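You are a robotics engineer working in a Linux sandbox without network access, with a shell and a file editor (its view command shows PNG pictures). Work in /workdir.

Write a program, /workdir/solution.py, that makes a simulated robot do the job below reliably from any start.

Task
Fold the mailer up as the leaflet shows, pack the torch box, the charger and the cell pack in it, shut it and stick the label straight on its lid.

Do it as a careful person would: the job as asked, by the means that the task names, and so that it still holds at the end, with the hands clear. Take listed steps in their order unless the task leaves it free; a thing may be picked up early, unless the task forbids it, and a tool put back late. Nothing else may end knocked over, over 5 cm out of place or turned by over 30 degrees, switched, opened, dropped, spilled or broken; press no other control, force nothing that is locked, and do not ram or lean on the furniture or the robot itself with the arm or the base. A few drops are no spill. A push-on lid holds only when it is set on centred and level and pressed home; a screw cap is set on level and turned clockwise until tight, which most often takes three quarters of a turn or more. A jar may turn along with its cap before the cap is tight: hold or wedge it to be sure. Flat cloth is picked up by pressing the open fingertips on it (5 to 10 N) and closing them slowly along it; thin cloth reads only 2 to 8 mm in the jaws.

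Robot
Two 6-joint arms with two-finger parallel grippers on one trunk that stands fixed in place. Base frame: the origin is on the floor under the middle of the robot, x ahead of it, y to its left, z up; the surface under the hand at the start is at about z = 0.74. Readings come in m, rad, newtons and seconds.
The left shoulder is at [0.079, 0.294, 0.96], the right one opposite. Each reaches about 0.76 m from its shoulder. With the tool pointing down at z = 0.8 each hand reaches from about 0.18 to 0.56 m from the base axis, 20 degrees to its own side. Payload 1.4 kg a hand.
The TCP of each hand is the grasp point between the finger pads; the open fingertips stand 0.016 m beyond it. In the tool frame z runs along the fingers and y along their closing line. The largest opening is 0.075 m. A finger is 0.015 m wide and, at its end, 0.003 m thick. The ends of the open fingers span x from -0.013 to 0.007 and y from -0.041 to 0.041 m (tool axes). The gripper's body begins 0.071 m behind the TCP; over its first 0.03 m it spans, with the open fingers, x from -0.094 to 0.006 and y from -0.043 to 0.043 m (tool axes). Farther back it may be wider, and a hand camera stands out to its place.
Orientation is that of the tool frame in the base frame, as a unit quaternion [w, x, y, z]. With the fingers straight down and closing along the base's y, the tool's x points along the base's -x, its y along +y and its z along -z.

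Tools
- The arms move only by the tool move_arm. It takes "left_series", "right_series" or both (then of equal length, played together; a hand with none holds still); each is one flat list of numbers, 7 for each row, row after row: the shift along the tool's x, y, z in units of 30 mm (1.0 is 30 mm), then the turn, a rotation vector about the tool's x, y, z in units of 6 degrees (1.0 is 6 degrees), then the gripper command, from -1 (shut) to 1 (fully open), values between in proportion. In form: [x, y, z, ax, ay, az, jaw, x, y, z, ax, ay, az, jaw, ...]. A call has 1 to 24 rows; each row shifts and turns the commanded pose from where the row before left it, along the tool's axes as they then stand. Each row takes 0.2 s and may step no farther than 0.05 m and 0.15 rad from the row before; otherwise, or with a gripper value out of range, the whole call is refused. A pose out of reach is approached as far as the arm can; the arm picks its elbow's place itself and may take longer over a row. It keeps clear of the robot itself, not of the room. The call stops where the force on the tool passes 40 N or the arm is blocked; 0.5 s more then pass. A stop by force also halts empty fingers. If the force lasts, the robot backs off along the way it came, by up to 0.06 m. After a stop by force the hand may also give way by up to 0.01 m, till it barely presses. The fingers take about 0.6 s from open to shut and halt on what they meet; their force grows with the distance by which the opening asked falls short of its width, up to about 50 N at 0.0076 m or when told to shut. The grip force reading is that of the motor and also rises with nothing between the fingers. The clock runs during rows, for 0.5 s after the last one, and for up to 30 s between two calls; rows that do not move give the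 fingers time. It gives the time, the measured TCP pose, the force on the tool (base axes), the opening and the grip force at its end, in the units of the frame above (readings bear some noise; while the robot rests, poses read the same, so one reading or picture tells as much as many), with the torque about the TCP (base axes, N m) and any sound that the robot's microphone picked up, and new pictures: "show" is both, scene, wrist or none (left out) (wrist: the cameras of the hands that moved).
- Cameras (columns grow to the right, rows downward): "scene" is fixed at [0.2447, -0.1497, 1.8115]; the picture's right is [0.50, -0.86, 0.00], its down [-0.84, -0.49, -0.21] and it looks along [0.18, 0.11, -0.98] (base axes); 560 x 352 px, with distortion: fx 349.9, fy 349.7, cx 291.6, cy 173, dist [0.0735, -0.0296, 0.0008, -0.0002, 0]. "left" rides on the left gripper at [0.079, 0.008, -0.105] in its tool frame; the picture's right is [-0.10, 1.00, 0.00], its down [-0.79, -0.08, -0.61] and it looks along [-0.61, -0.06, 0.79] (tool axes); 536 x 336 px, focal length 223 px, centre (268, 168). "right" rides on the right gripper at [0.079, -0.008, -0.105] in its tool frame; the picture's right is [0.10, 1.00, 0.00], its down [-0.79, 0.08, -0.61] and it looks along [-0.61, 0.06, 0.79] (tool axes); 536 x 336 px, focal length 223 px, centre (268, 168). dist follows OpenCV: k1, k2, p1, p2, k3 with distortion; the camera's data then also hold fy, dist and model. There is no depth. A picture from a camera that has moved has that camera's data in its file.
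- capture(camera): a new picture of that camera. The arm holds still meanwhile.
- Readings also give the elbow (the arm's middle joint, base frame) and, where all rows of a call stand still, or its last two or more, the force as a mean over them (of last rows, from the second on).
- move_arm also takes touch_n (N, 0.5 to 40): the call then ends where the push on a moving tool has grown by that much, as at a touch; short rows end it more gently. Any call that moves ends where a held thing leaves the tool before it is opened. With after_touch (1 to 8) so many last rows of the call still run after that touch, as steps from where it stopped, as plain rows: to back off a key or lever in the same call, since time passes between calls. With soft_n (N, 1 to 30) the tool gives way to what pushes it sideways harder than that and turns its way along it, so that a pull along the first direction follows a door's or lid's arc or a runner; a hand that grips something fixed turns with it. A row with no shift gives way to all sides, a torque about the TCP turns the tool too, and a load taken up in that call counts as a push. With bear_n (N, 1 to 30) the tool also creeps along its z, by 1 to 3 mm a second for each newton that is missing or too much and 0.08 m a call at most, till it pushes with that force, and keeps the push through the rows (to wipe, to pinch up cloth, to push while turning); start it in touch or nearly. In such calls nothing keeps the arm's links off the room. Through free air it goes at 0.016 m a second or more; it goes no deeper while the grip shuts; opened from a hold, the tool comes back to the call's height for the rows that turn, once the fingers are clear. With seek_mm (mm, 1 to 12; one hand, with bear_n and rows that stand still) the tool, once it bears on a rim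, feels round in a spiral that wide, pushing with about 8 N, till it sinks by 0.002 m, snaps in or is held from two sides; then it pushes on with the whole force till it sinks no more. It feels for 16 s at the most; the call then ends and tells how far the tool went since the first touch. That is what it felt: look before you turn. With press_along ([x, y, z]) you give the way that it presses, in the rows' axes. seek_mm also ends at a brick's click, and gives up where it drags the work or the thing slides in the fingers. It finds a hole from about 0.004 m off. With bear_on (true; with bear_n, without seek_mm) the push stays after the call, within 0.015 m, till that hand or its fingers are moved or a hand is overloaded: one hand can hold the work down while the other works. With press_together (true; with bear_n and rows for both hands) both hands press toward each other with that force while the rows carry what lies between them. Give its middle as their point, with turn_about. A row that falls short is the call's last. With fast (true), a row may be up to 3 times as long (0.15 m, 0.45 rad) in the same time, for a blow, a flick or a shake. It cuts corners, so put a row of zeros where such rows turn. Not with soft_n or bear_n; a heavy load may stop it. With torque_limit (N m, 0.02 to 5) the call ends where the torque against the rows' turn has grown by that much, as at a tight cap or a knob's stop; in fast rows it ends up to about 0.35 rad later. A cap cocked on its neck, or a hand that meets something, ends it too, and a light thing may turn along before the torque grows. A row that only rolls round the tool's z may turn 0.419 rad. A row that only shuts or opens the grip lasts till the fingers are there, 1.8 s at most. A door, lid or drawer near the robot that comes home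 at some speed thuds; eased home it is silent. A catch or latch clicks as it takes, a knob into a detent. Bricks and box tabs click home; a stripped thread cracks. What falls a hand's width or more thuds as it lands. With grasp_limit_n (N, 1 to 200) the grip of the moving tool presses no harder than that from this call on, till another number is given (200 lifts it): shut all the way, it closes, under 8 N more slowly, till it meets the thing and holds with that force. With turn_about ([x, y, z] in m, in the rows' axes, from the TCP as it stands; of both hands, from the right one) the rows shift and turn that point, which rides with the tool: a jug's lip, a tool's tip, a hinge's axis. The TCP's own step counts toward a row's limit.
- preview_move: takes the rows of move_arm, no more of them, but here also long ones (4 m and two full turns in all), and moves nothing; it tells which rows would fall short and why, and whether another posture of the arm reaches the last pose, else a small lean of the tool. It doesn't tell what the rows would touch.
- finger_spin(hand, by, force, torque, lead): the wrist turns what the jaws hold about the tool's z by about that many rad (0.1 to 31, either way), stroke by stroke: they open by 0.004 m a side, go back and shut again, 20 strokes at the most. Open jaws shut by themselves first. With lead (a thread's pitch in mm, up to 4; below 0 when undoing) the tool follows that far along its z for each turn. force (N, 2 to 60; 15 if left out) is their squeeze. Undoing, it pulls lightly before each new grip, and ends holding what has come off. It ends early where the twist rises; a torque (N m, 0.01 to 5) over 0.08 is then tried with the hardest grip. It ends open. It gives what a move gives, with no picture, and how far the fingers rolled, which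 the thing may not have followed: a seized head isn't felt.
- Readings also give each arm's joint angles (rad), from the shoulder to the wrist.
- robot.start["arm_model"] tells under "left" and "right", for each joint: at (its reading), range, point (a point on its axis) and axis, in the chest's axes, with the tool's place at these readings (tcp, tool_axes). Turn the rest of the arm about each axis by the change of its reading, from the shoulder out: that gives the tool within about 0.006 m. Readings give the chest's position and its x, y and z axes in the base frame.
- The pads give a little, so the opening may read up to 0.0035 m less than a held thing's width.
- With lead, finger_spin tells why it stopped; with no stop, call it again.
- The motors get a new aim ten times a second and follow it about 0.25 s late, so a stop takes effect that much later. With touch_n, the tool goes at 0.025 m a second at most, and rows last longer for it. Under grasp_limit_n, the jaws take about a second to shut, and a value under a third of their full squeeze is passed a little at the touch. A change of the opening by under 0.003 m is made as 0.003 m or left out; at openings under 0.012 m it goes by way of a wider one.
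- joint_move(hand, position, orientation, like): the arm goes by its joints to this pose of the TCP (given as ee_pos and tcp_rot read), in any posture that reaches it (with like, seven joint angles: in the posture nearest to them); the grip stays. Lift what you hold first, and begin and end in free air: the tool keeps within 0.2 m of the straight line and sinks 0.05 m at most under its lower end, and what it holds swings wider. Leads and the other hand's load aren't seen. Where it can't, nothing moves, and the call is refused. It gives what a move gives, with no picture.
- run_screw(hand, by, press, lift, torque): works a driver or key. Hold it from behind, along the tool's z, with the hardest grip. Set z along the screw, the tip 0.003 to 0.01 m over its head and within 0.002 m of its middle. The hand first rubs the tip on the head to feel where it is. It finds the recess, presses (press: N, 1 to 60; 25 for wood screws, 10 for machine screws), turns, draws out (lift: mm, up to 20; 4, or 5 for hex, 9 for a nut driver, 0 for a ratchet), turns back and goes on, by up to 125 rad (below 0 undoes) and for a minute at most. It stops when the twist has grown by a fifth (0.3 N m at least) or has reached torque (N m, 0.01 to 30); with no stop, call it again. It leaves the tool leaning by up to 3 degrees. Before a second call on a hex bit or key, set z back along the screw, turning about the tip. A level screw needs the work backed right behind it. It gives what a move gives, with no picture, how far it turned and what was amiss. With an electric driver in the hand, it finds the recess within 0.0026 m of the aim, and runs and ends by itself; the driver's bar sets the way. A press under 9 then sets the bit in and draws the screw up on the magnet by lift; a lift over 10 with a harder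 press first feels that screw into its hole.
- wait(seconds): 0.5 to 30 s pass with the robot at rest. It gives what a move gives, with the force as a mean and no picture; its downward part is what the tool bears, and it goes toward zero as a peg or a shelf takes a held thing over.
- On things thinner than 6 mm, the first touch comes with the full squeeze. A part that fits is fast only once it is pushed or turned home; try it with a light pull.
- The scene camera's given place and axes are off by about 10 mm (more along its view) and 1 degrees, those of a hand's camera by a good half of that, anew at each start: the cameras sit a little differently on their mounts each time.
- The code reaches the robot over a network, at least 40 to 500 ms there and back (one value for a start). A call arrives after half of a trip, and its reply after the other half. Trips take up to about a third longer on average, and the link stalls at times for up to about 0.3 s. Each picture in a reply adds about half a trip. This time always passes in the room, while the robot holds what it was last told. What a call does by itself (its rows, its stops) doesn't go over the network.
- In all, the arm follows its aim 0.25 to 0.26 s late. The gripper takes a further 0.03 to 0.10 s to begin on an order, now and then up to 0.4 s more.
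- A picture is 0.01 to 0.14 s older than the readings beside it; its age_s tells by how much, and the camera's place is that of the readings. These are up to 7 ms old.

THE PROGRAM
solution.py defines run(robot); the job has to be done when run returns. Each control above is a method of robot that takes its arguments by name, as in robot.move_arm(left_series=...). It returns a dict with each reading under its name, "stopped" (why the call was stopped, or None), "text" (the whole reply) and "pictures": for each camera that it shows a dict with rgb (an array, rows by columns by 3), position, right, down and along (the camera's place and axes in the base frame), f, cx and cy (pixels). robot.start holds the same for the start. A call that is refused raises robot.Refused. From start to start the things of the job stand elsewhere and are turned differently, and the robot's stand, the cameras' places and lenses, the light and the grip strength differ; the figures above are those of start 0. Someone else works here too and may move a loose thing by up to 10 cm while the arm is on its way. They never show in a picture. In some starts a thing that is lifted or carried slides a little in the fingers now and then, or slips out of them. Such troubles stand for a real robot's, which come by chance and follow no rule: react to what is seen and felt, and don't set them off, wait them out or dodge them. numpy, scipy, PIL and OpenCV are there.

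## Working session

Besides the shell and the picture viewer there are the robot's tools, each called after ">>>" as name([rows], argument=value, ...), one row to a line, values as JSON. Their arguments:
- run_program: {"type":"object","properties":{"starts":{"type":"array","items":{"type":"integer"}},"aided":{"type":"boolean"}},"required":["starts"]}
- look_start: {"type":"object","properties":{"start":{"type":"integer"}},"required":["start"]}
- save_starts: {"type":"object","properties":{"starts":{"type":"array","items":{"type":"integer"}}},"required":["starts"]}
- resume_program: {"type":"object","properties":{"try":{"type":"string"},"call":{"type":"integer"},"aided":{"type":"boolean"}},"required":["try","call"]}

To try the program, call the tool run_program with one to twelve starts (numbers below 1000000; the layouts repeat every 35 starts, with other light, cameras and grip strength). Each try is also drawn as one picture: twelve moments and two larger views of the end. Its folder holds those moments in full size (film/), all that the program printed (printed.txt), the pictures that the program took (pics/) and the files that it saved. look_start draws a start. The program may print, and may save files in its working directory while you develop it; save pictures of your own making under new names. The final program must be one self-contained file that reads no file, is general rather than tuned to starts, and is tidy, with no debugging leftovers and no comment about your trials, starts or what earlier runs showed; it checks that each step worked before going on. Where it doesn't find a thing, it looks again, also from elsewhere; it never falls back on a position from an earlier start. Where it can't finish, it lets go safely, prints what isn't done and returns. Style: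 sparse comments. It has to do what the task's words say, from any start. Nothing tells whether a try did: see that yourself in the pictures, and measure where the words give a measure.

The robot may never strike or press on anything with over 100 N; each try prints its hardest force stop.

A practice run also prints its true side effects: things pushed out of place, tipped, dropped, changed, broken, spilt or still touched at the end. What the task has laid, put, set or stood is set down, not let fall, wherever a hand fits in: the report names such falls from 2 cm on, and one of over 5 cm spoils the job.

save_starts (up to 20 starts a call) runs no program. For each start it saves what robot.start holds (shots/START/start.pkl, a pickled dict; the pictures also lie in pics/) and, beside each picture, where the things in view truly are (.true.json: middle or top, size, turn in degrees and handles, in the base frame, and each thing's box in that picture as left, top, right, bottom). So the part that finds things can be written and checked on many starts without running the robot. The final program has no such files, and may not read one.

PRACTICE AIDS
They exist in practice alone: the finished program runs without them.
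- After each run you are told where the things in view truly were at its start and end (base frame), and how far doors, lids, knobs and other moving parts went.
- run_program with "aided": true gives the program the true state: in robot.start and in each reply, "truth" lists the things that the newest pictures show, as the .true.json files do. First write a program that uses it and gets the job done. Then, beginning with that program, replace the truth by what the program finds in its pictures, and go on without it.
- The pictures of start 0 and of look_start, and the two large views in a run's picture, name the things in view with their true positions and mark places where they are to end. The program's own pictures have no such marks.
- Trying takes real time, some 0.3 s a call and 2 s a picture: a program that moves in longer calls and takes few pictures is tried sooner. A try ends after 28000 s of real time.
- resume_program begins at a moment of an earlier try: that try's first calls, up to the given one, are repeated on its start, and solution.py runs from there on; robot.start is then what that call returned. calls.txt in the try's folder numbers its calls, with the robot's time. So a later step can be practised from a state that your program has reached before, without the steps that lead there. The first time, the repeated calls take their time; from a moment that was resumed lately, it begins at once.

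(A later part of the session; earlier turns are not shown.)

```bash
cd /workdir; cat lib.py world.py
```

```text
import numpy as np
import cv2
from scipy.spatial.transform import Rotation as Rot
from scipy.optimize import least_squares, minimize

HANDS = L, R = 'left', 'right'
SIDE = {'left': 1, 'right': -1}
OTHER = {'left': 'right', 'right': 'left'}
TABLE = 0.74
TIP, PALM = np.array([0.003, 0, 0.016]), np.array([0.003, 0, -0.071])
DOWN = np.diag([-1., 1., -1.])
EX, EY, EZ = np.eye(3)
rad, deg = np.radians, np.degrees
norm = np.linalg.norm
cv2.setNumThreads(1)


def vec(*a):
    return np.array(a, float)


def unit(v):
    return np.asarray(v, float) / norm(v)


def rot(v):
    return cv2.Rodrigues(np.asarray(v, float))[0]


def rotvec(O):
    return Rot.from_matrix(O).as_rotvec()


def frame(p, O=np.eye(3)):
    T = np.eye(4)
    T[:3, :3], T[:3, 3] = O, p
    return T


def inv(T):
    return frame(-T[:3, :3].T @ T[:3, 3], T[:3, :3].T)


def apply(T, pts):
    return np.asarray(pts, float) @ T[:3, :3].T + T[:3, 3]


def blend(A, B, s):
    return frame(A[:3, 3] + s * (B[:3, 3] - A[:3, 3]), A[:3, :3] @ rot(s * rotvec(A[:3, :3].T @ B[:3, :3])))


def about(point, turn):
    O = rot(turn)
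    return frame(point - O @ point, O)


def twist(x):
    return frame(x[:3], rot(x[3:6]))


def flat(x, y, yaw, z=TABLE):
    return frame([x, y, z], rot(EZ * yaw))


def heading(T):
    return np.arctan2(T[1, 0], T[0, 0])


def spread(A, B):
    """How far a hand's corners lie apart in two poses."""
    corners = vec([0, 0, 0.016], [-0.09, 0, -0.08], [0.09, 0, -0.12])
    return norm(apply(A, corners) - apply(B, corners), axis=1).max()


def wrap(a):
    return (a + np.pi) % (2 * np.pi) - np.pi


def ori(back, lean_back=0, lean_side=0):
    """Fingers down with their slanted side toward `back`, then swung toward it and to its left (degrees)."""
    return rot(EZ * rad(back)) @ rot(EX * rad(lean_side)) @ rot(-EY * rad(lean_back)) @ DOWN


# Arm geometry; joints are (azimuth, shoulder, elbow, wrist pitch, wrist yaw, roll).
UPPER, FORE, FORE_TILT, WRIST = 0.264, np.hypot(0.245, 0.06), np.arctan2(0.06, 0.245), 0.074
HAND = vec(0.044, 0, 0.1663)
TOOL0 = vec([0, 0, 1], [0, 1, 0], [-1, 0, 0])
Q_LO = vec(-2.5, -1.535, 0.30, -1.535, -1.535, -2.059)
Q_HI = vec(2.5, 2.059, 3.054, 1.535, 1.535, 2.059)


def shoulder(hand):
    return vec(0.06, 0.3 * SIDE[hand], 0.96)


def links(hand, q):
    """Elbow, wrist pitch point, wrist centre and tool frame."""
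    A = rot(EZ * q[0])
    a = q[1] + q[2] - np.pi / 2
    elbow = shoulder(hand) + A @ vec(0.02 + UPPER * np.sin(q[1]), 0, UPPER * np.cos(q[1]))
    pitch = elbow + A @ vec(np.cos(a - FORE_TILT), 0, -np.sin(a - FORE_TILT)) * FORE
    O = A @ rot(EY * (a + q[3]))
    centre = pitch + O[:, 0] * WRIST
    O = O @ rot(EZ * q[4]) @ rot(EX * q[5]) @ TOOL0
    return elbow, pitch, centre, frame(centre + O @ HAND, O)


def fk(hand, q):
    return links(hand, q)[3]


def ik(hand, T):
    """Joint angles and their least margin to a limit (below 0: out of reach)."""
    O = T[:3, :3]
    w = T[:3, 3] - O @ HAND - shoulder(hand)
    az = np.arctan2(w[1], w[0])
    M = rot(-EZ * az) @ O @ TOOL0.T
    yaw = np.arcsin(np.clip(M[1, 0], -1, 1))
    pitch = np.arctan2(-M[2, 0], M[0, 0])
    roll = np.arctan2(-M[1, 2], M[1, 1])
    x = np.hypot(w[0], w[1]) - 0.02 - WRIST * np.cos(pitch)
    z = w[2] + WRIST * np.sin(pitch)
    d = np.hypot(x, z)
    c = (d * d - UPPER ** 2 - FORE ** 2) / (2 * UPPER * FORE)
    bend = np.arccos(np.clip(c, -1, 1))
    q1 = np.arctan2(x, z) - np.arctan2(FORE * np.sin(bend), UPPER + FORE * np.cos(bend))
    q2 = bend + FORE_TILT
    q = vec(az, q1, q2, wrap(pitch - (q1 + q2 - np.pi / 2)), yaw, roll)
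    margin = min((q - Q_LO).min(), (Q_HI - q).min())
    return q, min(margin, 6 * (UPPER + FORE - d))


def mounting(hand, flaws):
    return frame(flaws[6:9]) @ about(shoulder(hand), flaws[9:12])


def bent(hand, T, change):
    """The pose T with the joints changed."""
    q = ik(hand, T)[0]
    return fk(hand, q + change) @ inv(fk(hand, q)) @ T


STIFF = vec(80, 80, 80, 10, 10, 10)


def forcing(hand, T, force, point):
    """The command under which the soft arm rests at T while `point` (tool frame) pushes with `force`."""
    q = ik(hand, T)[0]
    J = np.array([apply(fk(hand, q + d), point) - apply(fk(hand, q), point) for d in np.eye(6) * 1e-4]) / 1e-4
    return bent(hand, T, J @ force / STIFF)


# Balls (x, y, z, radius) that fill the hand and a shut finger, in the tool frame, and the wrist, about its centre.
HAND_BALLS = vec([-10, 32, -82, 15], [-10, 0, -84, 15], [-10, -32, -82, 15], [-86, 33, -80, 13], [-86, 0, -82, 13],
                 [-86, -33, -80, 13], [-48, 0, -98, 33], [-44, 0, -135, 35], [90, 0, -127, 15], [56, 0, -104, 14]) / 1000
FINGER_BALLS = vec([4, 2, 13, 3], [-9, 2, 13, 3], [1, 4, 0, 5], [-22, 4, 0, 4], [0, 6, -16, 7], [-19, 6, -16, 6],
                   [-37, 5, -16, 5], [-3, 9, -35, 9], [-28, 8, -35, 8], [-52, 7, -35, 7], [-6, 12, -58, 12],
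                   [-38, 11, -58, 11], [-70, 10, -58, 10]) / 1000
WRIST_BALLS = vec([0, 0, 13, 33], [0, 0, 45, 33], [4, 0, 76, 32], [-22, 0, 72, 32], [-71, 0, 7, 49]) / 1000


def placed(T, balls):
    return np.c_[apply(T, balls[:, :3]), balls[:, 3]]


def body(hand, T, jaw=0):
    """The balls that fill an arm."""
    q = ik(hand, T)[0]
    elbow, pitch, centre, _ = links(hand, q)
    W = frame(centre, rot(EZ * q[0]) @ rot(EY * (q[1] + q[2] + q[3] - np.pi / 2)))
    finger = FINGER_BALLS + [0, jaw / 2, 0, 0]
    fore = [[*(pitch + s * (elbow - pitch)), 0.035] for s in (0.25, 0.5, 0.75, 1)]
    return np.vstack([placed(T, np.vstack([finger, finger * [1, -1, 1, 1], HAND_BALLS])), placed(W, WRIST_BALLS), fore])


def gap(a, b):
    return (norm(a[..., None, :3] - b[:, :3], axis=-1) - a[..., 3:] - b[:, 3]).min(axis=(-2, -1))


def trunk_gap(T):
    """Room left between a hand and the robot's platform."""
    body, camera = apply(T, [[-0.044, 0, -0.075], [0.079, 0, -0.105]])
    return min(max(body[0] - 0.225, body[2] - 0.97, abs(body[1]) - 0.49), max(camera[0] - 0.2, camera[2] - 0.86),
               *(norm(camera - shoulder(h)) - 0.115 for h in HANDS))


class Stuck(Exception):
    pass


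class Slipped(Exception):
    pass


class Rig:
    """Leads the hands by their true poses; `flaws` are the joints' offsets and the shift of each arm's foot."""

    def __init__(self, robot):
        self.robot, self.clicks, self.stopped = robot, 0, ''
        self.note(robot.start)
        self.flaws = {h: np.zeros(12) for h in HANDS}
        self.cmd = {h: self.pose(h) for h in HANDS}
        self.jaw = {h: self.width(h) for h in HANDS}

    def note(self, reply):
        self.last, self.pictures = reply, dict(reply.get('pictures') or {})
        self.clicks += sum(line.count('click') for line in reply['text'].splitlines() if 'heard' in line)
        return reply

    def wait(self, seconds):
        return self.note(self.robot.wait(seconds=seconds))

    def reading(self, hand):
        w, x, y, z = self.last[hand + '_tcp_rot']
        return frame(self.last[hand + '_ee_pos'], Rot.from_quat([x, y, z, w]).as_matrix())

    def truly(self, hand, T):
        return mounting(hand, self.flaws[hand]) @ bent(hand, T, self.flaws[hand][:6])

    def as_read(self, hand, T):
        return bent(hand, inv(mounting(hand, self.flaws[hand])) @ T, -self.flaws[hand][:6])

    def pose(self, hand):
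        return self.truly(hand, self.reading(hand))

    def reach(self, hand, T):
        T = self.as_read(hand, T)
        return min(trunk_gap(T), ik(hand, T)[1] / 5)

    def width(self, hand):
        return self.last[hand + '_width']

    def force(self, hand):
        return np.array(self.last[hand + '_ft_force'])

    def play(self, paths, tries=2, **options):
        """paths: hand -> equally long lists of (pose, opening)."""
        n = len(next(iter(paths.values())))
        size = int(np.ceil(n / np.ceil(n / 24)))
        pressing = {h: self.cmd[h] for h in HANDS if h not in paths and spread(self.cmd[h], self.pose(h)) > 0.015}
        for i in range(0, n, size):
            call = dict(options)
            for hand, path in paths.items():
                rows, T = [], self.as_read(hand, self.cmd[hand])
                for U, jaw in path[i:i + size]:
                    D = inv(T) @ self.as_read(hand, U)
                    shift, turn = D[:3, 3], rotvec(D[:3, :3])
                    step = np.r_[shift, turn] / max(1, norm(shift) / 0.049, norm(turn) / 0.149)
                    rows += [*(step[:3] / 0.03), *(deg(step[3:]) / 6), np.clip(jaw / 0.0375 - 1, -1, 1)]
                    T = T @ twist(step)
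                call[hand + '_series'] = [float(v) for v in rows]
                self.cmd[hand], self.jaw[hand] = U, jaw
            stopped = self.stopped = self.note(self.robot.move_arm(**call))['stopped'] or ''
            if stopped:
                self.cmd = {h: self.pose(h) for h in HANDS}
                if pressing:
                    self.move(**pressing)
                self.stopped = stopped
                break
            if 'short by' in self.last['text']:
                off = sum(np.array([spread(T, self.pose(h)) for T, _ in path[i:i + size]]) for h, path in paths.items())
                done = i + len(off) - int(np.argmin(off[::-1]))
                for hand, path in paths.items():
                    self.cmd[hand], self.jaw[hand] = path[done - 1]
                if done < n and tries:
                    self.play({h: path[done:] for h, path in paths.items()}, tries - 1, **options)
                break

    def move(self, step=0.03, turn=0.12, rest=0, left=None, right=None, **options):
        """Straight legs through waypoints, each a pose or (pose, opening); two hands keep in step."""
        ways = {h: w if isinstance(w, list) else [w] for h, w in (('left', left), ('right', right)) if w is not None}
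        now = {h: (self.cmd[h], self.jaw[h]) for h in ways}
        paths = {h: [] for h in ways}
        for k in range(max(map(len, ways.values()))):
            goal, n = {}, 1
            for h, w in ways.items():
                g = w[min(k, len(w) - 1)]
                goal[h] = g if isinstance(g, tuple) else (g, now[h][1])
                D = inv(now[h][0]) @ goal[h][0]
                n = max(n, int(np.ceil(max(norm(D[:3, 3]) / step, norm(rotvec(D[:3, :3])) / turn))))
            for h in ways:
                paths[h] += [(blend(now[h][0], goal[h][0], (i + 1) / n), goal[h][1]) for i in range(n)]
            now = goal
        for h in ways:
            paths[h] += [now[h]] * rest
        self.play(paths, **options)

    def go(self, hand, way, **options):
        self.move(**{hand: way}, **options)

    def insist(self, **move):
        """A move that is taken up again when it ends because card has shifted between the fingers."""
        for _ in range(3):
            self.move(**move)
            if 'held' not in self.stopped:
                return


SIZE = {'torch box': (0.04, 0.072, 0.026), 'charger': (0.032, 0.08, 0.022), 'cell pack': (0.036, 0.052, 0.024),
        'feeder': (0.12, 0.142, 0.078), 'leaflet': (0.4, 2, 0.3)}
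ITEMS = ('torch box', 'charger', 'cell pack')


def aside(hand, z=0.95):
    return frame([0.31, 0.36 * SIDE[hand], z], DOWN)


class Room(Rig):
    """Knows where things are, and leads the arms round them."""

    def __init__(self, robot):
        super().__init__(robot)
        self.M, self.angle, self.things, self.level, self.wall = None, {}, {}, TABLE + 0.085, -0.5
        self.load, self.girth = {h: np.zeros((0, 4)) for h in HANDS}, {h: 0 for h in HANDS}

    def arm(self, hand, T, jaw):
        return np.vstack([placed(T, self.load[hand]), body(hand, T, jaw)])

    def room(self, hand, poses, jaw):
        """For each pose, the least room between the arm and anything else."""
        balls = np.array([self.arm(hand, T, jaw) for T in poses])
        mate = OTHER[hand]
        gaps = [gap(balls, self.arm(mate, self.pose(mate), self.jaw[mate])), *((balls[..., 1:3] - balls[..., 3:]).min(1) - [self.wall, self.level]).T]
        if self.M is not None:
            gaps.append(card_gap(balls[:, :-3], self.M, self.angle).min(axis=(1, 2)))
        gaps += [block_gap(balls, P, SIZE[name]).min(-1) for name, P in self.things.items()]
        return np.min(gaps, axis=0)

    def route(self, hand, goal, jaw, margin):
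        """By how much the best way to the goal misses the margin, and its poses."""
        start = self.cmd[hand]
        ends = self.room(hand, [start, goal], jaw)
        slack = min(0.004, self.reach(hand, goal), self.reach(hand, start))

        def lay(stops):
            q = [ik(hand, T)[0] for T in stops]
            path = []
            for a, b, T in zip(q, q[1:], stops[1:]):
                n = int(np.abs(b - a).max() / 0.09) + 1
                path += [fk(hand, a + (b - a) * i / n) for i in range(1, n)] + [T]
            return path

        def shortfall(path):
            away = np.array([[spread(T, E) for T in path] for E in (start, goal)])
            need = np.minimum(margin, (ends[:, None] + 0.2 * away).min(0) - 0.003)
            return max(0, (need - self.room(hand, path, jaw)).max(), 3 * (slack - min(self.reach(hand, T) for T in path)))

        def steps_off(E, room):
            lifts = [vec(-x, y * SIDE[hand], z) for x in (0, 0.05) for y in (0, 0.08, 0.16) for z in (0, 0.05, 0.11)][1:]
            offers = [frame(d) @ E for d in lifts] + [E @ frame(-EZ * 0.07)]
            return [[]] + [[T] for T in offers if self.reach(hand, T) > 0.005 and self.room(hand, [T], jaw)[0] > min(margin, room + 0.008)]

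        direct = lay([start, goal])
        best = (shortfall(direct), direct)
        if best[0] > 0:
            leave, come = steps_off(start, ends[0]), steps_off(goal, ends[1])
            between = [[], [aside(hand, 0.88)], [aside(hand, 0.96)]]
            ways = [[start, *a, *m, *b, goal] for a in leave for b in come for m in between]
            q = {id(T): ik(hand, T)[0] for way in leave + come + between + [[start, goal]] for T in way}
            ways.sort(key=lambda way: sum(norm((q[id(a)] - q[id(b)]) * [2, 2, 2, 1, 1, 0.5]) for a, b in zip(way, way[1:])))
            for way in ways[1:10] + ways[10::max(1, len(ways) // 50)]:
                path = lay(way)
                best = min(best, (shortfall(path), path), key=lambda b: b[0])
                if best[0] == 0:
                    break
        return best

    def check_load(self, hand):
        if self.girth[hand] and self.width(hand) < self.girth[hand] - 0.012:
            raise Slipped

    def travel_both(self, left, right):
        """Each is a pose and an opening."""
        if gap(body(L, *left), body(R, self.pose(R))) < 0.07:
            self.travel(R, aside(R), exact=False)
        self.travel(L, *left)
        self.travel(R, *right)

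    def travel(self, hand, goal, jaw=None, exact=True):
        """Through free air to the goal; there the command is matched to the pose again."""
        jaw = self.jaw[hand] if jaw is None else jaw
        for margin in (0.025, 0.045, 0.07):
            miss, path = self.route(hand, goal, max(jaw, self.jaw[hand]), margin)
            if miss > 0.002: self.say('ROUTE', hand, miss)  #d
            self.go(hand, [(T, jaw) for T in path], step=0.04, turn=0.14, rest=1, tries=1)
            self.check_load(hand)
            if not self.stopped and spread(self.pose(hand), goal) < 0.04:
                break
            self.cmd[hand] = self.pose(hand)
        else:
            raise Stuck(f'the {hand} arm cannot get through')
        if exact and spread(self.pose(hand), goal) > 0.002:
            self.cmd[hand] = self.pose(hand)
            self.go(hand, goal, step=0.01, rest=1)
```

```bash
cd /workdir; cat hands.py sites.py
```

```text
FLIP_U, FLIP_Y = np.diag([-1., 1, 1]), np.diag([1., -1, 1])
NOTHING = np.zeros((0, 4))


def raised(T, height):
    return frame(EZ * height) @ T


def grasps(leans, sides=(0,), backs=(90, -90)):
    """The tool's frames on an item that it takes."""
    turns = [ori(back, lean, side) for side in sides for lean in leans for back in backs]
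    return [frame(vec(0, 0, 0.005) - O @ TIP + O[:, 0] * [1, 1, 0] * 0.004, O) for O in turns]


def span(name, G):
    return SIZE[name][int(abs(G[1, 1]) > 0.7)]


class Hands(Eyes):
    """Moves that are told in the mailer's frame, and the handling of the items."""

    def pushing(self, hand, T, force, point=TIP):
        """The command that pushes from T with `force`, or with as much of it as is within reach."""
        for share in (1, 0.9, 0.8, 0.7, 0.6, 0.4):
            command = forcing(hand, T, share * force, point)
            if self.reach(hand, command) > 0.002:
                break
        return command

    def at(self, hand, u, v, z, turn, finger=0, push=(0, 0, 0), point=None):
        """Command for a fingertip at (u, v, z) mm that pushes with `push`; given for the left hand, mirrored for the right."""
        p, O, tip, push = vec(u, v, z) / 1000, ori(*turn), TIP + EY * finger / 1000, vec(*push)
        if hand == 'right':
            p, O, tip, push = FLIP_U @ p, FLIP_U @ O @ FLIP_Y, FLIP_Y @ tip, FLIP_U @ push
        T = self.M @ frame(p - O @ tip, O)
        return self.pushing(hand, T, self.M[:3, :3] @ push, tip if point is None else point) if push.any() else T

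    def tip(self, hand, finger=0):
        return apply(inv(self.M) @ self.pose(hand), TIP + EY * finger / 1000 * SIDE[hand]) * 1000 * [SIDE[hand], 1, 1]

    def settle(self, hand, T, tries=2):
        """Corrects the command until the measured pose is T."""
        for _ in range(tries):
            if spread(self.pose(hand), T) > 0.0025:
                self.go(hand, self.cmd[hand] @ inv(self.pose(hand)) @ T, step=0.01)

    def fits(self, hand, poses, jaw, skip=None):
        """The least margin of some poses, to the arm's reach and to the things on the table."""
        reach = min(self.reach(hand, T) for T in poses)
        if reach < 0:
            return reach
        balls = np.vstack([body(hand, T, jaw) for T in poses])
        gaps = [block_gap(balls, P, SIZE[name]).min() for name, P in self.things.items() if name != skip]
        return min(reach, (balls[:, 1] - balls[:, 3]).min() - self.wall, *gaps)

    def best_grasp(self, name, places, offers, hands=HANDS):
        """The margin, hand and grasp that suit an item at all these places."""
        best = (-9, None, None)
        for k, G in enumerate(offers):
            for hand in hands:
                margin = min(self.fits(hand, [raised(P @ G, h) for P in places for h in (0, 0.04)], span(name, G) + 0.025, name), 0.025)
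                margin *= 1 - 0.006 * k - max(0, -places[0][1, 3] * SIDE[hand])
                best = max(best, (margin, hand, G), key=lambda b: b[0])
        return best

    def still_there(self, hand, name):
        """Looks at a thing from close by; true if it lies about where it was seen."""
        before = self.things[name]
        self.record('hover', [hand], name=name)  #d
        P = self.spot(name, [hand], 0.14)
        P = self.spot(name, ['scene'], 0.14) if P is None else P
        if P is None:
            self.mirages.append((name, before[:2, 3]))
            self.stand_off(hand)
            self.find(name)
            return False
        self.things[name] = P if P[:3, 0] @ before[:3, 0] > 0 else P @ flat(0, 0, np.pi, 0)
        self.say('hover', name, P, self.off(name, P))  #d
        return spread(self.things[name], before) < 0.04

    def hover(self, hand, name, T, jaw):
        self.travel(hand, raised(T @ frame(-EZ * 0.05), 0.02), jaw)
        return self.still_there(hand, name)

    def pick(self, hand, name, G, spare=0.028):
        """Takes an item with jaws that are wider by `spare`; gives the tool's frame on it, or None."""
        size, jaw = SIZE[name], min(span(name, G) + spare, 0.075)
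        self.stand_off(OTHER[hand])
        if not self.hover(hand, name, self.things[name] @ G, jaw):
            return None
        P = self.things[name]
        self.go(hand, raised(P @ G, 0.03), step=0.015, rest=1)
        again = self.spot(name, [hand], 0.14)
        self.record('hover', [hand], name=name)  #d
        if again is not None and norm(again[:2, 3] - P[:2, 3]) > 0.02:
            self.things[name] = again
            return None
        self.settle(hand, raised(P @ G, 0.03), 1)
        self.go(hand, raised(self.cmd[hand], -0.029), step=0.008, rest=1)
        self.go(hand, (self.cmd[hand], 0), rest=6, grasp_limit_n=12)
        self.say('pick', name, apply(inv(P) @ self.pose(hand), TIP) * 1000, self.width(hand))  #d
        if not self.holds(hand, span(name, G)):
            self.go(hand, [(self.cmd[hand], jaw)] * 3 + [raised(self.cmd[hand], 0.08)])
            return None
        held = inv(P) @ self.pose(hand)
        tip, across = apply(held, TIP), np.round(G[:3, 1])
        held = frame(-across * (tip @ across)) @ about(tip, np.cross(held[:3, 1], across)) @ held
        self.taken = name, self.things.pop(name), held
        self.girth[hand] = span(name, G)
        self.load[hand] = placed(inv(held), vec(*[[0, y * (size[1] - size[0]) / 2, size[2] / 2, size[0] / 2] for y in (-1, 0, 1)]))
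        return held

    def holds(self, hand, width, give=0.008):
        return -give < self.width(hand) - width < 0.004

    def release(self, hand, name, P, rise):
        self.check_load(hand)
        self.go(hand, (self.cmd[hand], self.girth[hand] + 0.01), rest=3)
        self.load[hand], self.girth[hand], self.things[name] = NOTHING, 0, P
        self.go(hand, raised(self.cmd[hand], rise), step=0.02)

    def lift(self, hand, height=0.035):
        self.go(hand, raised(self.cmd[hand], height), step=0.015)
        self.check_load(hand)

    def set_down(self, hand, name, P, held):
        self.travel(hand, raised(P @ held, 0.035))
        self.go(hand, raised(P @ held, -0.002), step=0.007, rest=1)
        self.release(hand, name, P, 0.05)

    def lose(self, hand, name):
        """An item has slipped out; it lies somewhere under the hand."""
        T = self.pose(hand)
        self.say('SLIPPED', name, hand, self.true_place(name))  #d
        self.record('slipped', CAMERAS, name=name)  #d
        self.load[hand], self.girth[hand], self.things[name] = NOTHING, 0, flat(*T[:2, 3], heading(T) + np.pi / 2)
        self.go(hand, (raised(T, 0.04), 0.04), step=0.02)

    def drag(self, name):
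        """Draws an item that is out of reach toward the robot with a fingertip."""
        P = self.things[name]
        hand = 'left' if P[1, 3] > 0 else 'right'
        inward = unit((shoulder(hand) - P[:3, 3]) * [1, 1, 0])
        offers = [ori(deg(np.arctan2(-inward[1], -inward[0])), lean) for lean in (20, 30, 40, 50, 60)]

        def on(O, way=0, z=0):
            return frame(self.things[name][:3, 3] + inward * (way + 0.005) + EZ * (SIZE[name][2] + z) - O @ TIP, O)
        O = max(offers, key=lambda O: min(self.fits(hand, [on(O), on(O, 0, 0.04)], 0, name), 0.025))
        way = np.clip(norm((shoulder(hand) - P[:3, 3])[:2]) - 0.44, 0.05, 0.15)
        if self.hover(hand, name, on(O), 0.06):
            self.go(hand, [(on(O, 0, 0.03), 0), on(O, 0, 0.012)], step=0.012)
            self.go(hand, [on(O)] + [forcing(hand, on(O, s), -EZ * 4 + inward * 2 * (s > 0), TIP) for s in (0, way)], step=0.008)
            self.go(hand, raised(self.pose(hand), 0.06), step=0.015)
            self.things[name] = frame(inward * way) @ self.things[name]

    def parking(self, name, keep_out):
        """The nearest free place from which an item can be packed; None if it lies at such a place."""
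        P, size = self.things[name], vec(*SIZE[name])
        bare = self.bare.copy()
        for item in ITEMS:
            if item in self.things:
                bare |= block_gap(np.dstack([PLAN, np.full(PLAN.shape, [TABLE, 0.02])]), self.things[item], SIZE[item]) < 0
        bare = cv2.morphologyEx(np.uint8(bare), cv2.MORPH_CLOSE, np.ones((3, 3)))
        space = cv2.distanceTransform(bare, cv2.DIST_L2, 3) * PLAN_STEP
        offers = [(0, P)]
        for x, y in PLAN[::4, ::4][space[::4, ::4] > 0.055]:
            if max(self.foot - 0.46, 0.27) < x < 0.56 and self.wall + 0.1 < y < 0.62 and y * P[1, 3] > 0:
                away = np.arctan2(y - 0.3 * np.sign(y), x - 0.06) - np.pi / 2
                offers += [(0.05 + norm([x, y] - P[:2, 3]) + 0.05 * abs(turn), flat(x, y, away + turn)) for turn in (0, -0.6, 0.6)]
        others = np.vstack([keep_out] + [placed(Q, vec(*[[0, y, 0.02, 0.035] for y in (-0.025, 0.025)]))
                                         for item, Q in self.things.items() if item in ITEMS and item != name])
        best = (-1, P)
        for _, Q in sorted(offers, key=lambda o: o[0]):
            near = others[norm(others[:, :2] - Q[:2, 3], axis=1) < 0.15]
            margin = min([*block_gap(near, Q, size), 0.02])
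            if margin > best[0]:
                margin = min(margin, self.best_grasp(name, [Q], grasps([35, 30]), ['left' if Q[1, 3] > 0 else 'right'])[0])
                best = max(best, (margin + 0.011 * (Q is P), Q), key=lambda b: b[0])
            if best[0] > 0.0175:
                break
        self.say('parking', name, best[0], best[1])  #d
        return None if best[1] is P else best[1]

    def park(self, name, keep_out):
        """Sets an item where it is out of the way and well to take."""
        for _ in range(8):
            Q = self.parking(name, keep_out)
            if Q is None:
                return
            P, offers = self.things[name], grasps((20, 35, 5, -10, 50), (0, 10, -10), (90, -90, 0, 180)[:4 if SIZE[name][1] < 0.06 else 2])
            margin, hand, G, Q = max(((*self.best_grasp(name, [P, end], offers), end) for end in (Q, Q @ flat(0, 0, np.pi, 0))), key=lambda b: b[0])
            self.say('grasp', hand, margin)  #d
            if margin < 0.004 and norm((P[:3, 3] - shoulder('left' if P[1, 3] > 0 else 'right'))[:2]) > 0.48:
                self.drag(name)
            else:
                held = self.pick(hand, name, G)
                if held is not None:
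                    try:
                        self.lift(hand)
                        self.set_down(hand, name, Q, held)
                    except Slipped:
                        self.lose(hand, name)
            self.stand_off(hand)
            self.find(name)
        raise Stuck(f'the {name} could not be set aside')


WALLS = {'F': 90, 'B': 42}
OPEN_BOX = {'F': 90, 'B': 90, **{side + panel: 90 for side in 'LR' for panel in 'oti'}}
# The blank may turn this far about the finger that pins it while its back wall is folded.
SWERVE = about(vec(0.05, -0.042, 0), -EZ * 0.2)
# Pairs of notches that cage the flat blank between two fingertips: each tip's place (mm) and its way out.
NOTCHES = [[(s * u, v, s * 0.7, 0.7), (-s * 156.5, -68, -s * 0.7, -0.7)] for u, v in ((156.5, 68), (87.5, 245)) for s in (1, -1)]
NOTCHES.append([(s * 104, 127.8, s * 1.5, 0.55) for s in (1, -1)])
HOLD_FRONT, HOLD_SIDE = [(-62, -61, 36, (0, 27, 0)), (-100, -61, 110, (0, 27, 0))], [(-95, -8, 25, (90, 32, 0))]
HOLD_EARS = [(-95, 30, 85, (90, 53, 0)), (-95, 50, 100, (90, 0, 0)), (-130, -6, -32, (90, 42, 7))]
AT_EARS = [(-194, 92, 35, (58, 21, -63)), (-178, 94, 15, (59, 20, -63)), (-134, 65, 30, (37, 47, -61)), (-128, -80, 42, (0, 32, 10)), (-128, -80, 92, (0, 32, 10))]
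AT_SIDE = [(-153, -90, -65, (86, 25, 11)), (-265, 16, 14, (90, 25, -58)), (-190, 16, 22, (90, 25, -62)),
           (-75, 24, -8, (90, 46, 0)), (-95, 24, 90, (90, 50, 0))]
AT_WINGS = [(-80, 20, 146, (102, 30, 0)), (-149, 62, 189, (0, 30, 0)), (-146, 54, 135, (0, 57, 0)), (-97, -34, 36, (90, 46, 0)), (-37, 0, 110, (90, 35, 0))]
AT_LID = [(-37, 62, 239, (0, 47, 0)), (-19, 104, 176, (6, 51, 80)), (6, 60, 234, (0, 59, -8)), (40, 34, 90, (90, 5, -28))]
# Each stage: where the mailer would best lie, its hinges, and the left and right hands' most telling poses.
STAGES = {
    'flat': ((0.38, 0.05), {}, [(-175, 92, 53, (90, -8, -42)), (-190, 92, 10, (90, -8, -42)), (-59, -41, 57, (90, 0, -68)),
                                (-30, 160, 190, (90, 42, 0)), (-175, 196, 10, (90, 20, -55))],
             [(-63, -78, -47, (0, -6, 25)), (-25, 25, 30, (90, 22, -15)), (-90, -55, 190, (0, 27, 34))]),
    'left ears': ((0.39, 0.03), WALLS, AT_EARS + HOLD_FRONT, HOLD_FRONT + [(-62, -42, 28, (0, 27, -35))]),
    'right ears': ((0.39, 0.05), WALLS, HOLD_FRONT, AT_EARS),
    'left side': ((0.45, 0.05), {**WALLS, 'B': 90}, AT_SIDE + HOLD_FRONT, HOLD_EARS),
    'right side': ((0.45, 0.08), {**WALLS, 'B': 90, 'Lo': 90, 'Lt': 90, 'Li': 90}, HOLD_SIDE, AT_SIDE),
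    'packing': ((0.42, 0.01), OPEN_BOX, AT_WINGS + AT_LID, AT_WINGS + [(-45, 70, 35, (90, 4, -38)), (-10, -62, 120, (0, 10, 68))])}
LABELLING = ((0.42, 0.01), {**OPEN_BOX, 'lid': 90, 'tuck': 90}, [(-116, 0, 40, (90, 15, -32)), AT_LID[-1]], [(-116, 0, 40, (90, 15, -32))])


def card_balls(M, angles):
    """Small balls all over the card."""
    out = []
    for T, corners in zip(frames(M, angles), CORNERS):
        low, high = corners.min(0), corners.max(0)
        us, vs = (np.linspace(low[k], high[k], int((high[k] - low[k]) / 0.025) + 2) for k in (0, 1))
        out.append(apply(T, [[u, v, 0] for u in us for v in vs]))
    return np.pad(np.vstack(out), ((0, 0), (0, 1)))


def least(cost, starts, steps):
    runs = [minimize(cost, x, method='Nelder-Mead', options=dict(initial_simplex=np.vstack([x, x + np.diag(steps)]), maxfev=90)) for x in starts]
    return min(runs, key=lambda run: run.fun).x


class Sites(Hands):
    """Plans where the mailer lies at each stage, and gets it there."""

    def crowding(self, card, arms=NOTHING):
        """How badly the card and the arms come up against what cannot be moved."""
        balls = np.vstack([card, arms])
        gaps = [block_gap(balls, self.things['feeder'], SIZE['feeder']).min() - 0.01, self.foot - (balls[:, 0] + balls[:, 3]).max() + 0.008,
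                card[:, 0].min() - 0.16, (balls[:, 1] - balls[:, 3]).min() - self.wall]
        return sum(max(0, 0.02 - g) + 15 * max(0, 0.01 - g) for g in gaps)

    def site(self, stage, margin=lambda M: 1):
        """The best place for a stage, and the balls that the card and the arms fill there; `margin` is one more to be kept."""
        home, angles, *specs = STAGES.get(stage, LABELLING)
        poses = [(hand, inv(self.M) @ self.at(hand, *spec)) for hand, some in zip(HANDS, specs) for spec in some]
        card = card_balls(np.eye(4), angles)
        if stage == 'flat':
            card = np.vstack([card, card_balls(SWERVE, angles)])

        def filled(M):
            return placed(M, card), np.vstack([body(hand, M @ T, 0.05) for hand, T in poses])

        def cost(p):
            M = flat(*p)
            reach = np.array([self.reach(hand, M @ T) for hand, T in poses] + [margin(M)])
            strain = np.maximum(0.022 - reach, 0).sum() + 5 * np.maximum(0.004 - reach, 0).sum()
            return strain + self.crowding(*filled(M)) + 0.4 * (((p - [*home, -np.pi / 2]) * [1.5, 1, 0.3]) ** 2).sum()
        grid = [vec(home[0] + x, y, rad(yaw)) for x in (0, -0.035) for y in np.arange(-0.06, 0.3, 0.04) for yaw in (-104, -90, -78)]
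        p = least(cost, sorted(grid, key=cost)[:3], [0.015, 0.02, -0.08])
        self.say('site', stage, flat(*p), cost(p), min(self.reach(hand, flat(*p) @ T) for hand, T in poses), self.crowding(*filled(flat(*p))), margin(flat(*p)))  #d
        return flat(*p), np.vstack(filled(flat(*p)))

    def strokes(self, goal):
        """The flat blank's places on its way to the goal."""
        turn = wrap(heading(goal) - heading(self.M))
        count, card, way = int(abs(turn) / 0.7) + 1, card_balls(np.eye(4), {}), [self.M]
        for k in range(1, count):
            def place(p):
                return flat(*p, heading(self.M) + turn * k / count) @ frame(-EY * 0.06)

            def cost(p):
                swept = [place(p), blend(way[-1], place(p), 0.5), blend(place(p), goal, 0.5 if k == count - 1 else 0)]
                return sum(self.crowding(placed(M, card)) for M in swept) + 0.4 * norm(p - [0.44, 0.06]) ** 2
            way.append(place(least(cost, [apply(way[-1], EY * 0.06)[:2]], [0.02, 0.03])))
        return way[1:] + [goal]

    def plan(self, last_margin):
        """Chooses the sites and clears the items out of them."""
        self.sites, keep_out = {}, []
        for stage in STAGES:
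            self.sites[stage], balls = self.site(stage, last_margin) if stage == 'packing' else self.site(stage)
            keep_out.append(balls)
        way = [self.M] + self.strokes(self.sites['flat'])
        keep_out += [card_balls(blend(A, B, s), {}) for A, B in zip(way, way[1:]) for s in (0.25, 0.5, 0.75, 1)]
        self.keep_out = np.vstack(keep_out)
        for name in sorted(ITEMS, key=lambda name: self.things[name][0, 3]):
            self.park(name, self.keep_out[self.keep_out[:, 2] - self.keep_out[:, 3] < TABLE + 0.05])

    def in_notch(self, M, notch, turn, z=0, out=0):
        u, v, du, dv = notch
        return frame(apply(M, vec(u + out * du, v + out * dv, z) / 1000) - turn @ TIP, turn)

    def caging(self, places, notches):
        """The margin with which the hands can follow two notches through some places, and each hand's notch and turn."""
        notches = sorted(notches, key=lambda notch: -apply(places[1], vec(*notch[:2], 0) / 1000)[1])
        plan, margins = {}, []
        for hand, notch in zip(HANDS, notches):
            x, y, _ = apply(places[1], vec(*notch[:2], 0) / 1000) - shoulder(hand)
            best = (-9, None)
            for k, (off, lean) in enumerate((off, lean) for off in (0, -45, 45, -90, 90) for lean in (20, 32, 44)):
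                turn = ori(deg(np.arctan2(y, x)) + off * SIDE[hand], lean)
                if best[0] < 0.025 - 3e-4 * k:
                    poses = [self.in_notch(M, notch, turn, z) for M in places for z in (0, 50)]
                    best = max(best, (min(self.fits(hand, poses, 0), 0.025) - 3e-4 * k, turn), key=lambda b: b[0])
            plan[hand] = notch, best[1]
            margins.append(best[0])
        margins += [gap(*(body(h, self.in_notch(M, *plan[h])) for h in HANDS)) - 0.03 for M in places]
        return min(margins), plan

    def stroke(self, goal):
        end, offers = self.strokes(goal)[0], []
        for share in (1, 0.7, 0.45, 0.25):
            places = [blend(self.M, end, share * s) for s in (0, 0.5, 1)]
            offers += [(*self.caging(places, notches), places[2]) for notches in NOTCHES]
            best = max(offers, key=lambda offer: offer[0] - 0.006 * (offer[1][L][0] in NOTCHES[-1]))
            if best[0] > 0.008:
                break
        self.say('stroke', share, best[0], best[2])  #d
        return best[1:]

    def shove(self, plan, end):
        """Leads the fingertips along the table in short steps; one that lags pushes harder, one that lifts bears down."""
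        def lead(M):
            self.move(**{h: self.pushing(h, frame(apply(M, place[h]) - plan[h][1] @ TIP, plan[h][1]), M[:3, :3] @ push[h]) for h in HANDS}, step=0.008)
            return {h: apply(inv(M) @ self.pose(h), TIP) for h in HANDS}
        start, done = self.M, 0
        place = {h: vec(*plan[h][0][:2], 0) / 1000 for h in HANDS}
        push = {h: -2 * unit([*plan[h][0][2:], 0]) - 2 * EZ for h in HANDS}
        place = lead(start)
        self.say('caged', *[place[h] * 1000 - [*plan[h][0][:2], 0] for h in HANDS])  #d
        ways = {h: apply(inv(start) @ blend(start, end, 0.1), place[h]) - place[h] for h in HANDS}
        count = int(10 * max(map(norm, ways.values())) / 0.016) + 1
        for h in HANDS:
            push[h] += 2 * ways[h] / (norm(ways[h]) + 0.001)
        worst = 0
        for _ in range(count + 8):
            done = min(done + (worst < 0.014), count)
            self.M = blend(start, end, done / count)
            lags = {h: place[h] - tip for h, tip in lead(self.M).items()}
            worst = max(norm(lag[:2]) for lag in lags.values())
            self.say('lag', done, count, *[a for h in HANDS for a in (lags[h] * 1000, push[h])])  #d
            if done == count and worst < 0.007 or self.stopped:
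                break
            for h, lag in lags.items():
                along = push[h][:2] + 120 * lag[:2]
                down = -push[h][2] + (1 if lag[2] < -0.0018 else -0.5 * (norm(lag[:2]) > 0.01))
                push[h] = vec(*along / max(1, norm(along) / 9), -np.clip(down, 0.8, 5))

    def slide(self, goal):
        """Slides the flat blank toward the goal, between two fingertips that stand in notches of its outline."""
        plan, end = self.stroke(goal)
        beside = lambda z: {h: self.in_notch(self.M, *plan[h], z, 9) for h in HANDS}
        self.travel_both(*[(T, 0) for T in beside(50).values()])
        if not self.unmoved():
            return
        self.move(**beside(14), step=0.02)
        self.move(**beside(-7), step=0.005)
        self.shove(plan, end)
        self.move(**{h: [raised(self.pose(h), z) for z in (0.002, 0.015, 0.09)] for h in HANDS}, step=0.02)
        if self.look(shift=12) < 0.5:
            for hand in HANDS:
                self.stand_off(hand)
            self.find_blank()
        self.say('slid', end, self.M)  #d

    def nudge(self, goal):
        """Slides the shut box to the goal, between two fingertips."""
        def ease(hand, turn):
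            T = self.at(hand, -116, 0, 40, turn)
            return min(self.fits(hand, [T, raised(T, 0.06), goal @ inv(self.M) @ T], 0), 0.02)

        def beside(hand, out, z=40, force=0):
            return self.at(hand, -102 - out, 0, z, turns[hand], 0, (force, 0, 0))
        turns = {h: max(((back, lean, -32) for back in (90, 110) for lean in (15, 0, 30, 45)), key=lambda turn: ease(h, turn)) for h in HANDS}
        self.approach(left=lambda: (beside(L, 14, 100), 0), right=lambda: (beside(R, 14, 100), 0))
        self.move(**{h: [beside(h, 14), beside(h, 0), beside(h, 0, force=6)] for h in HANDS}, step=0.01)
        start = self.M
        for share in (0.25, 0.5, 0.75, 1):
            self.M = blend(start, goal, share)
            self.move(**{h: beside(h, 0, force=6) for h in HANDS}, step=0.01)
        self.move(**{h: [beside(h, 0), beside(h, 14), beside(h, 20, 110)] for h in HANDS}, step=0.012)
        for hand in HANDS:
            self.stand_off(hand)
        self.look(shift=15)
        self.say('nudged', start, goal, self.M, turns)  #d

    def unmoved(self):
        """Whether the mailer still lies where the hands were sent to."""
        before = self.M
        self.look()
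        return spread(before, self.M) < 0.015

    def approach(self, left=None, right=None):
        """Brings the hands up to the mailer, and anew if it was moved meanwhile."""
        for _ in range(4):
            for hand, goal in zip(HANDS, (left, right)):
                if goal:
                    self.travel(hand, *goal())
            if self.unmoved():
                return
        raise Stuck('the mailer does not stay in its place')
```

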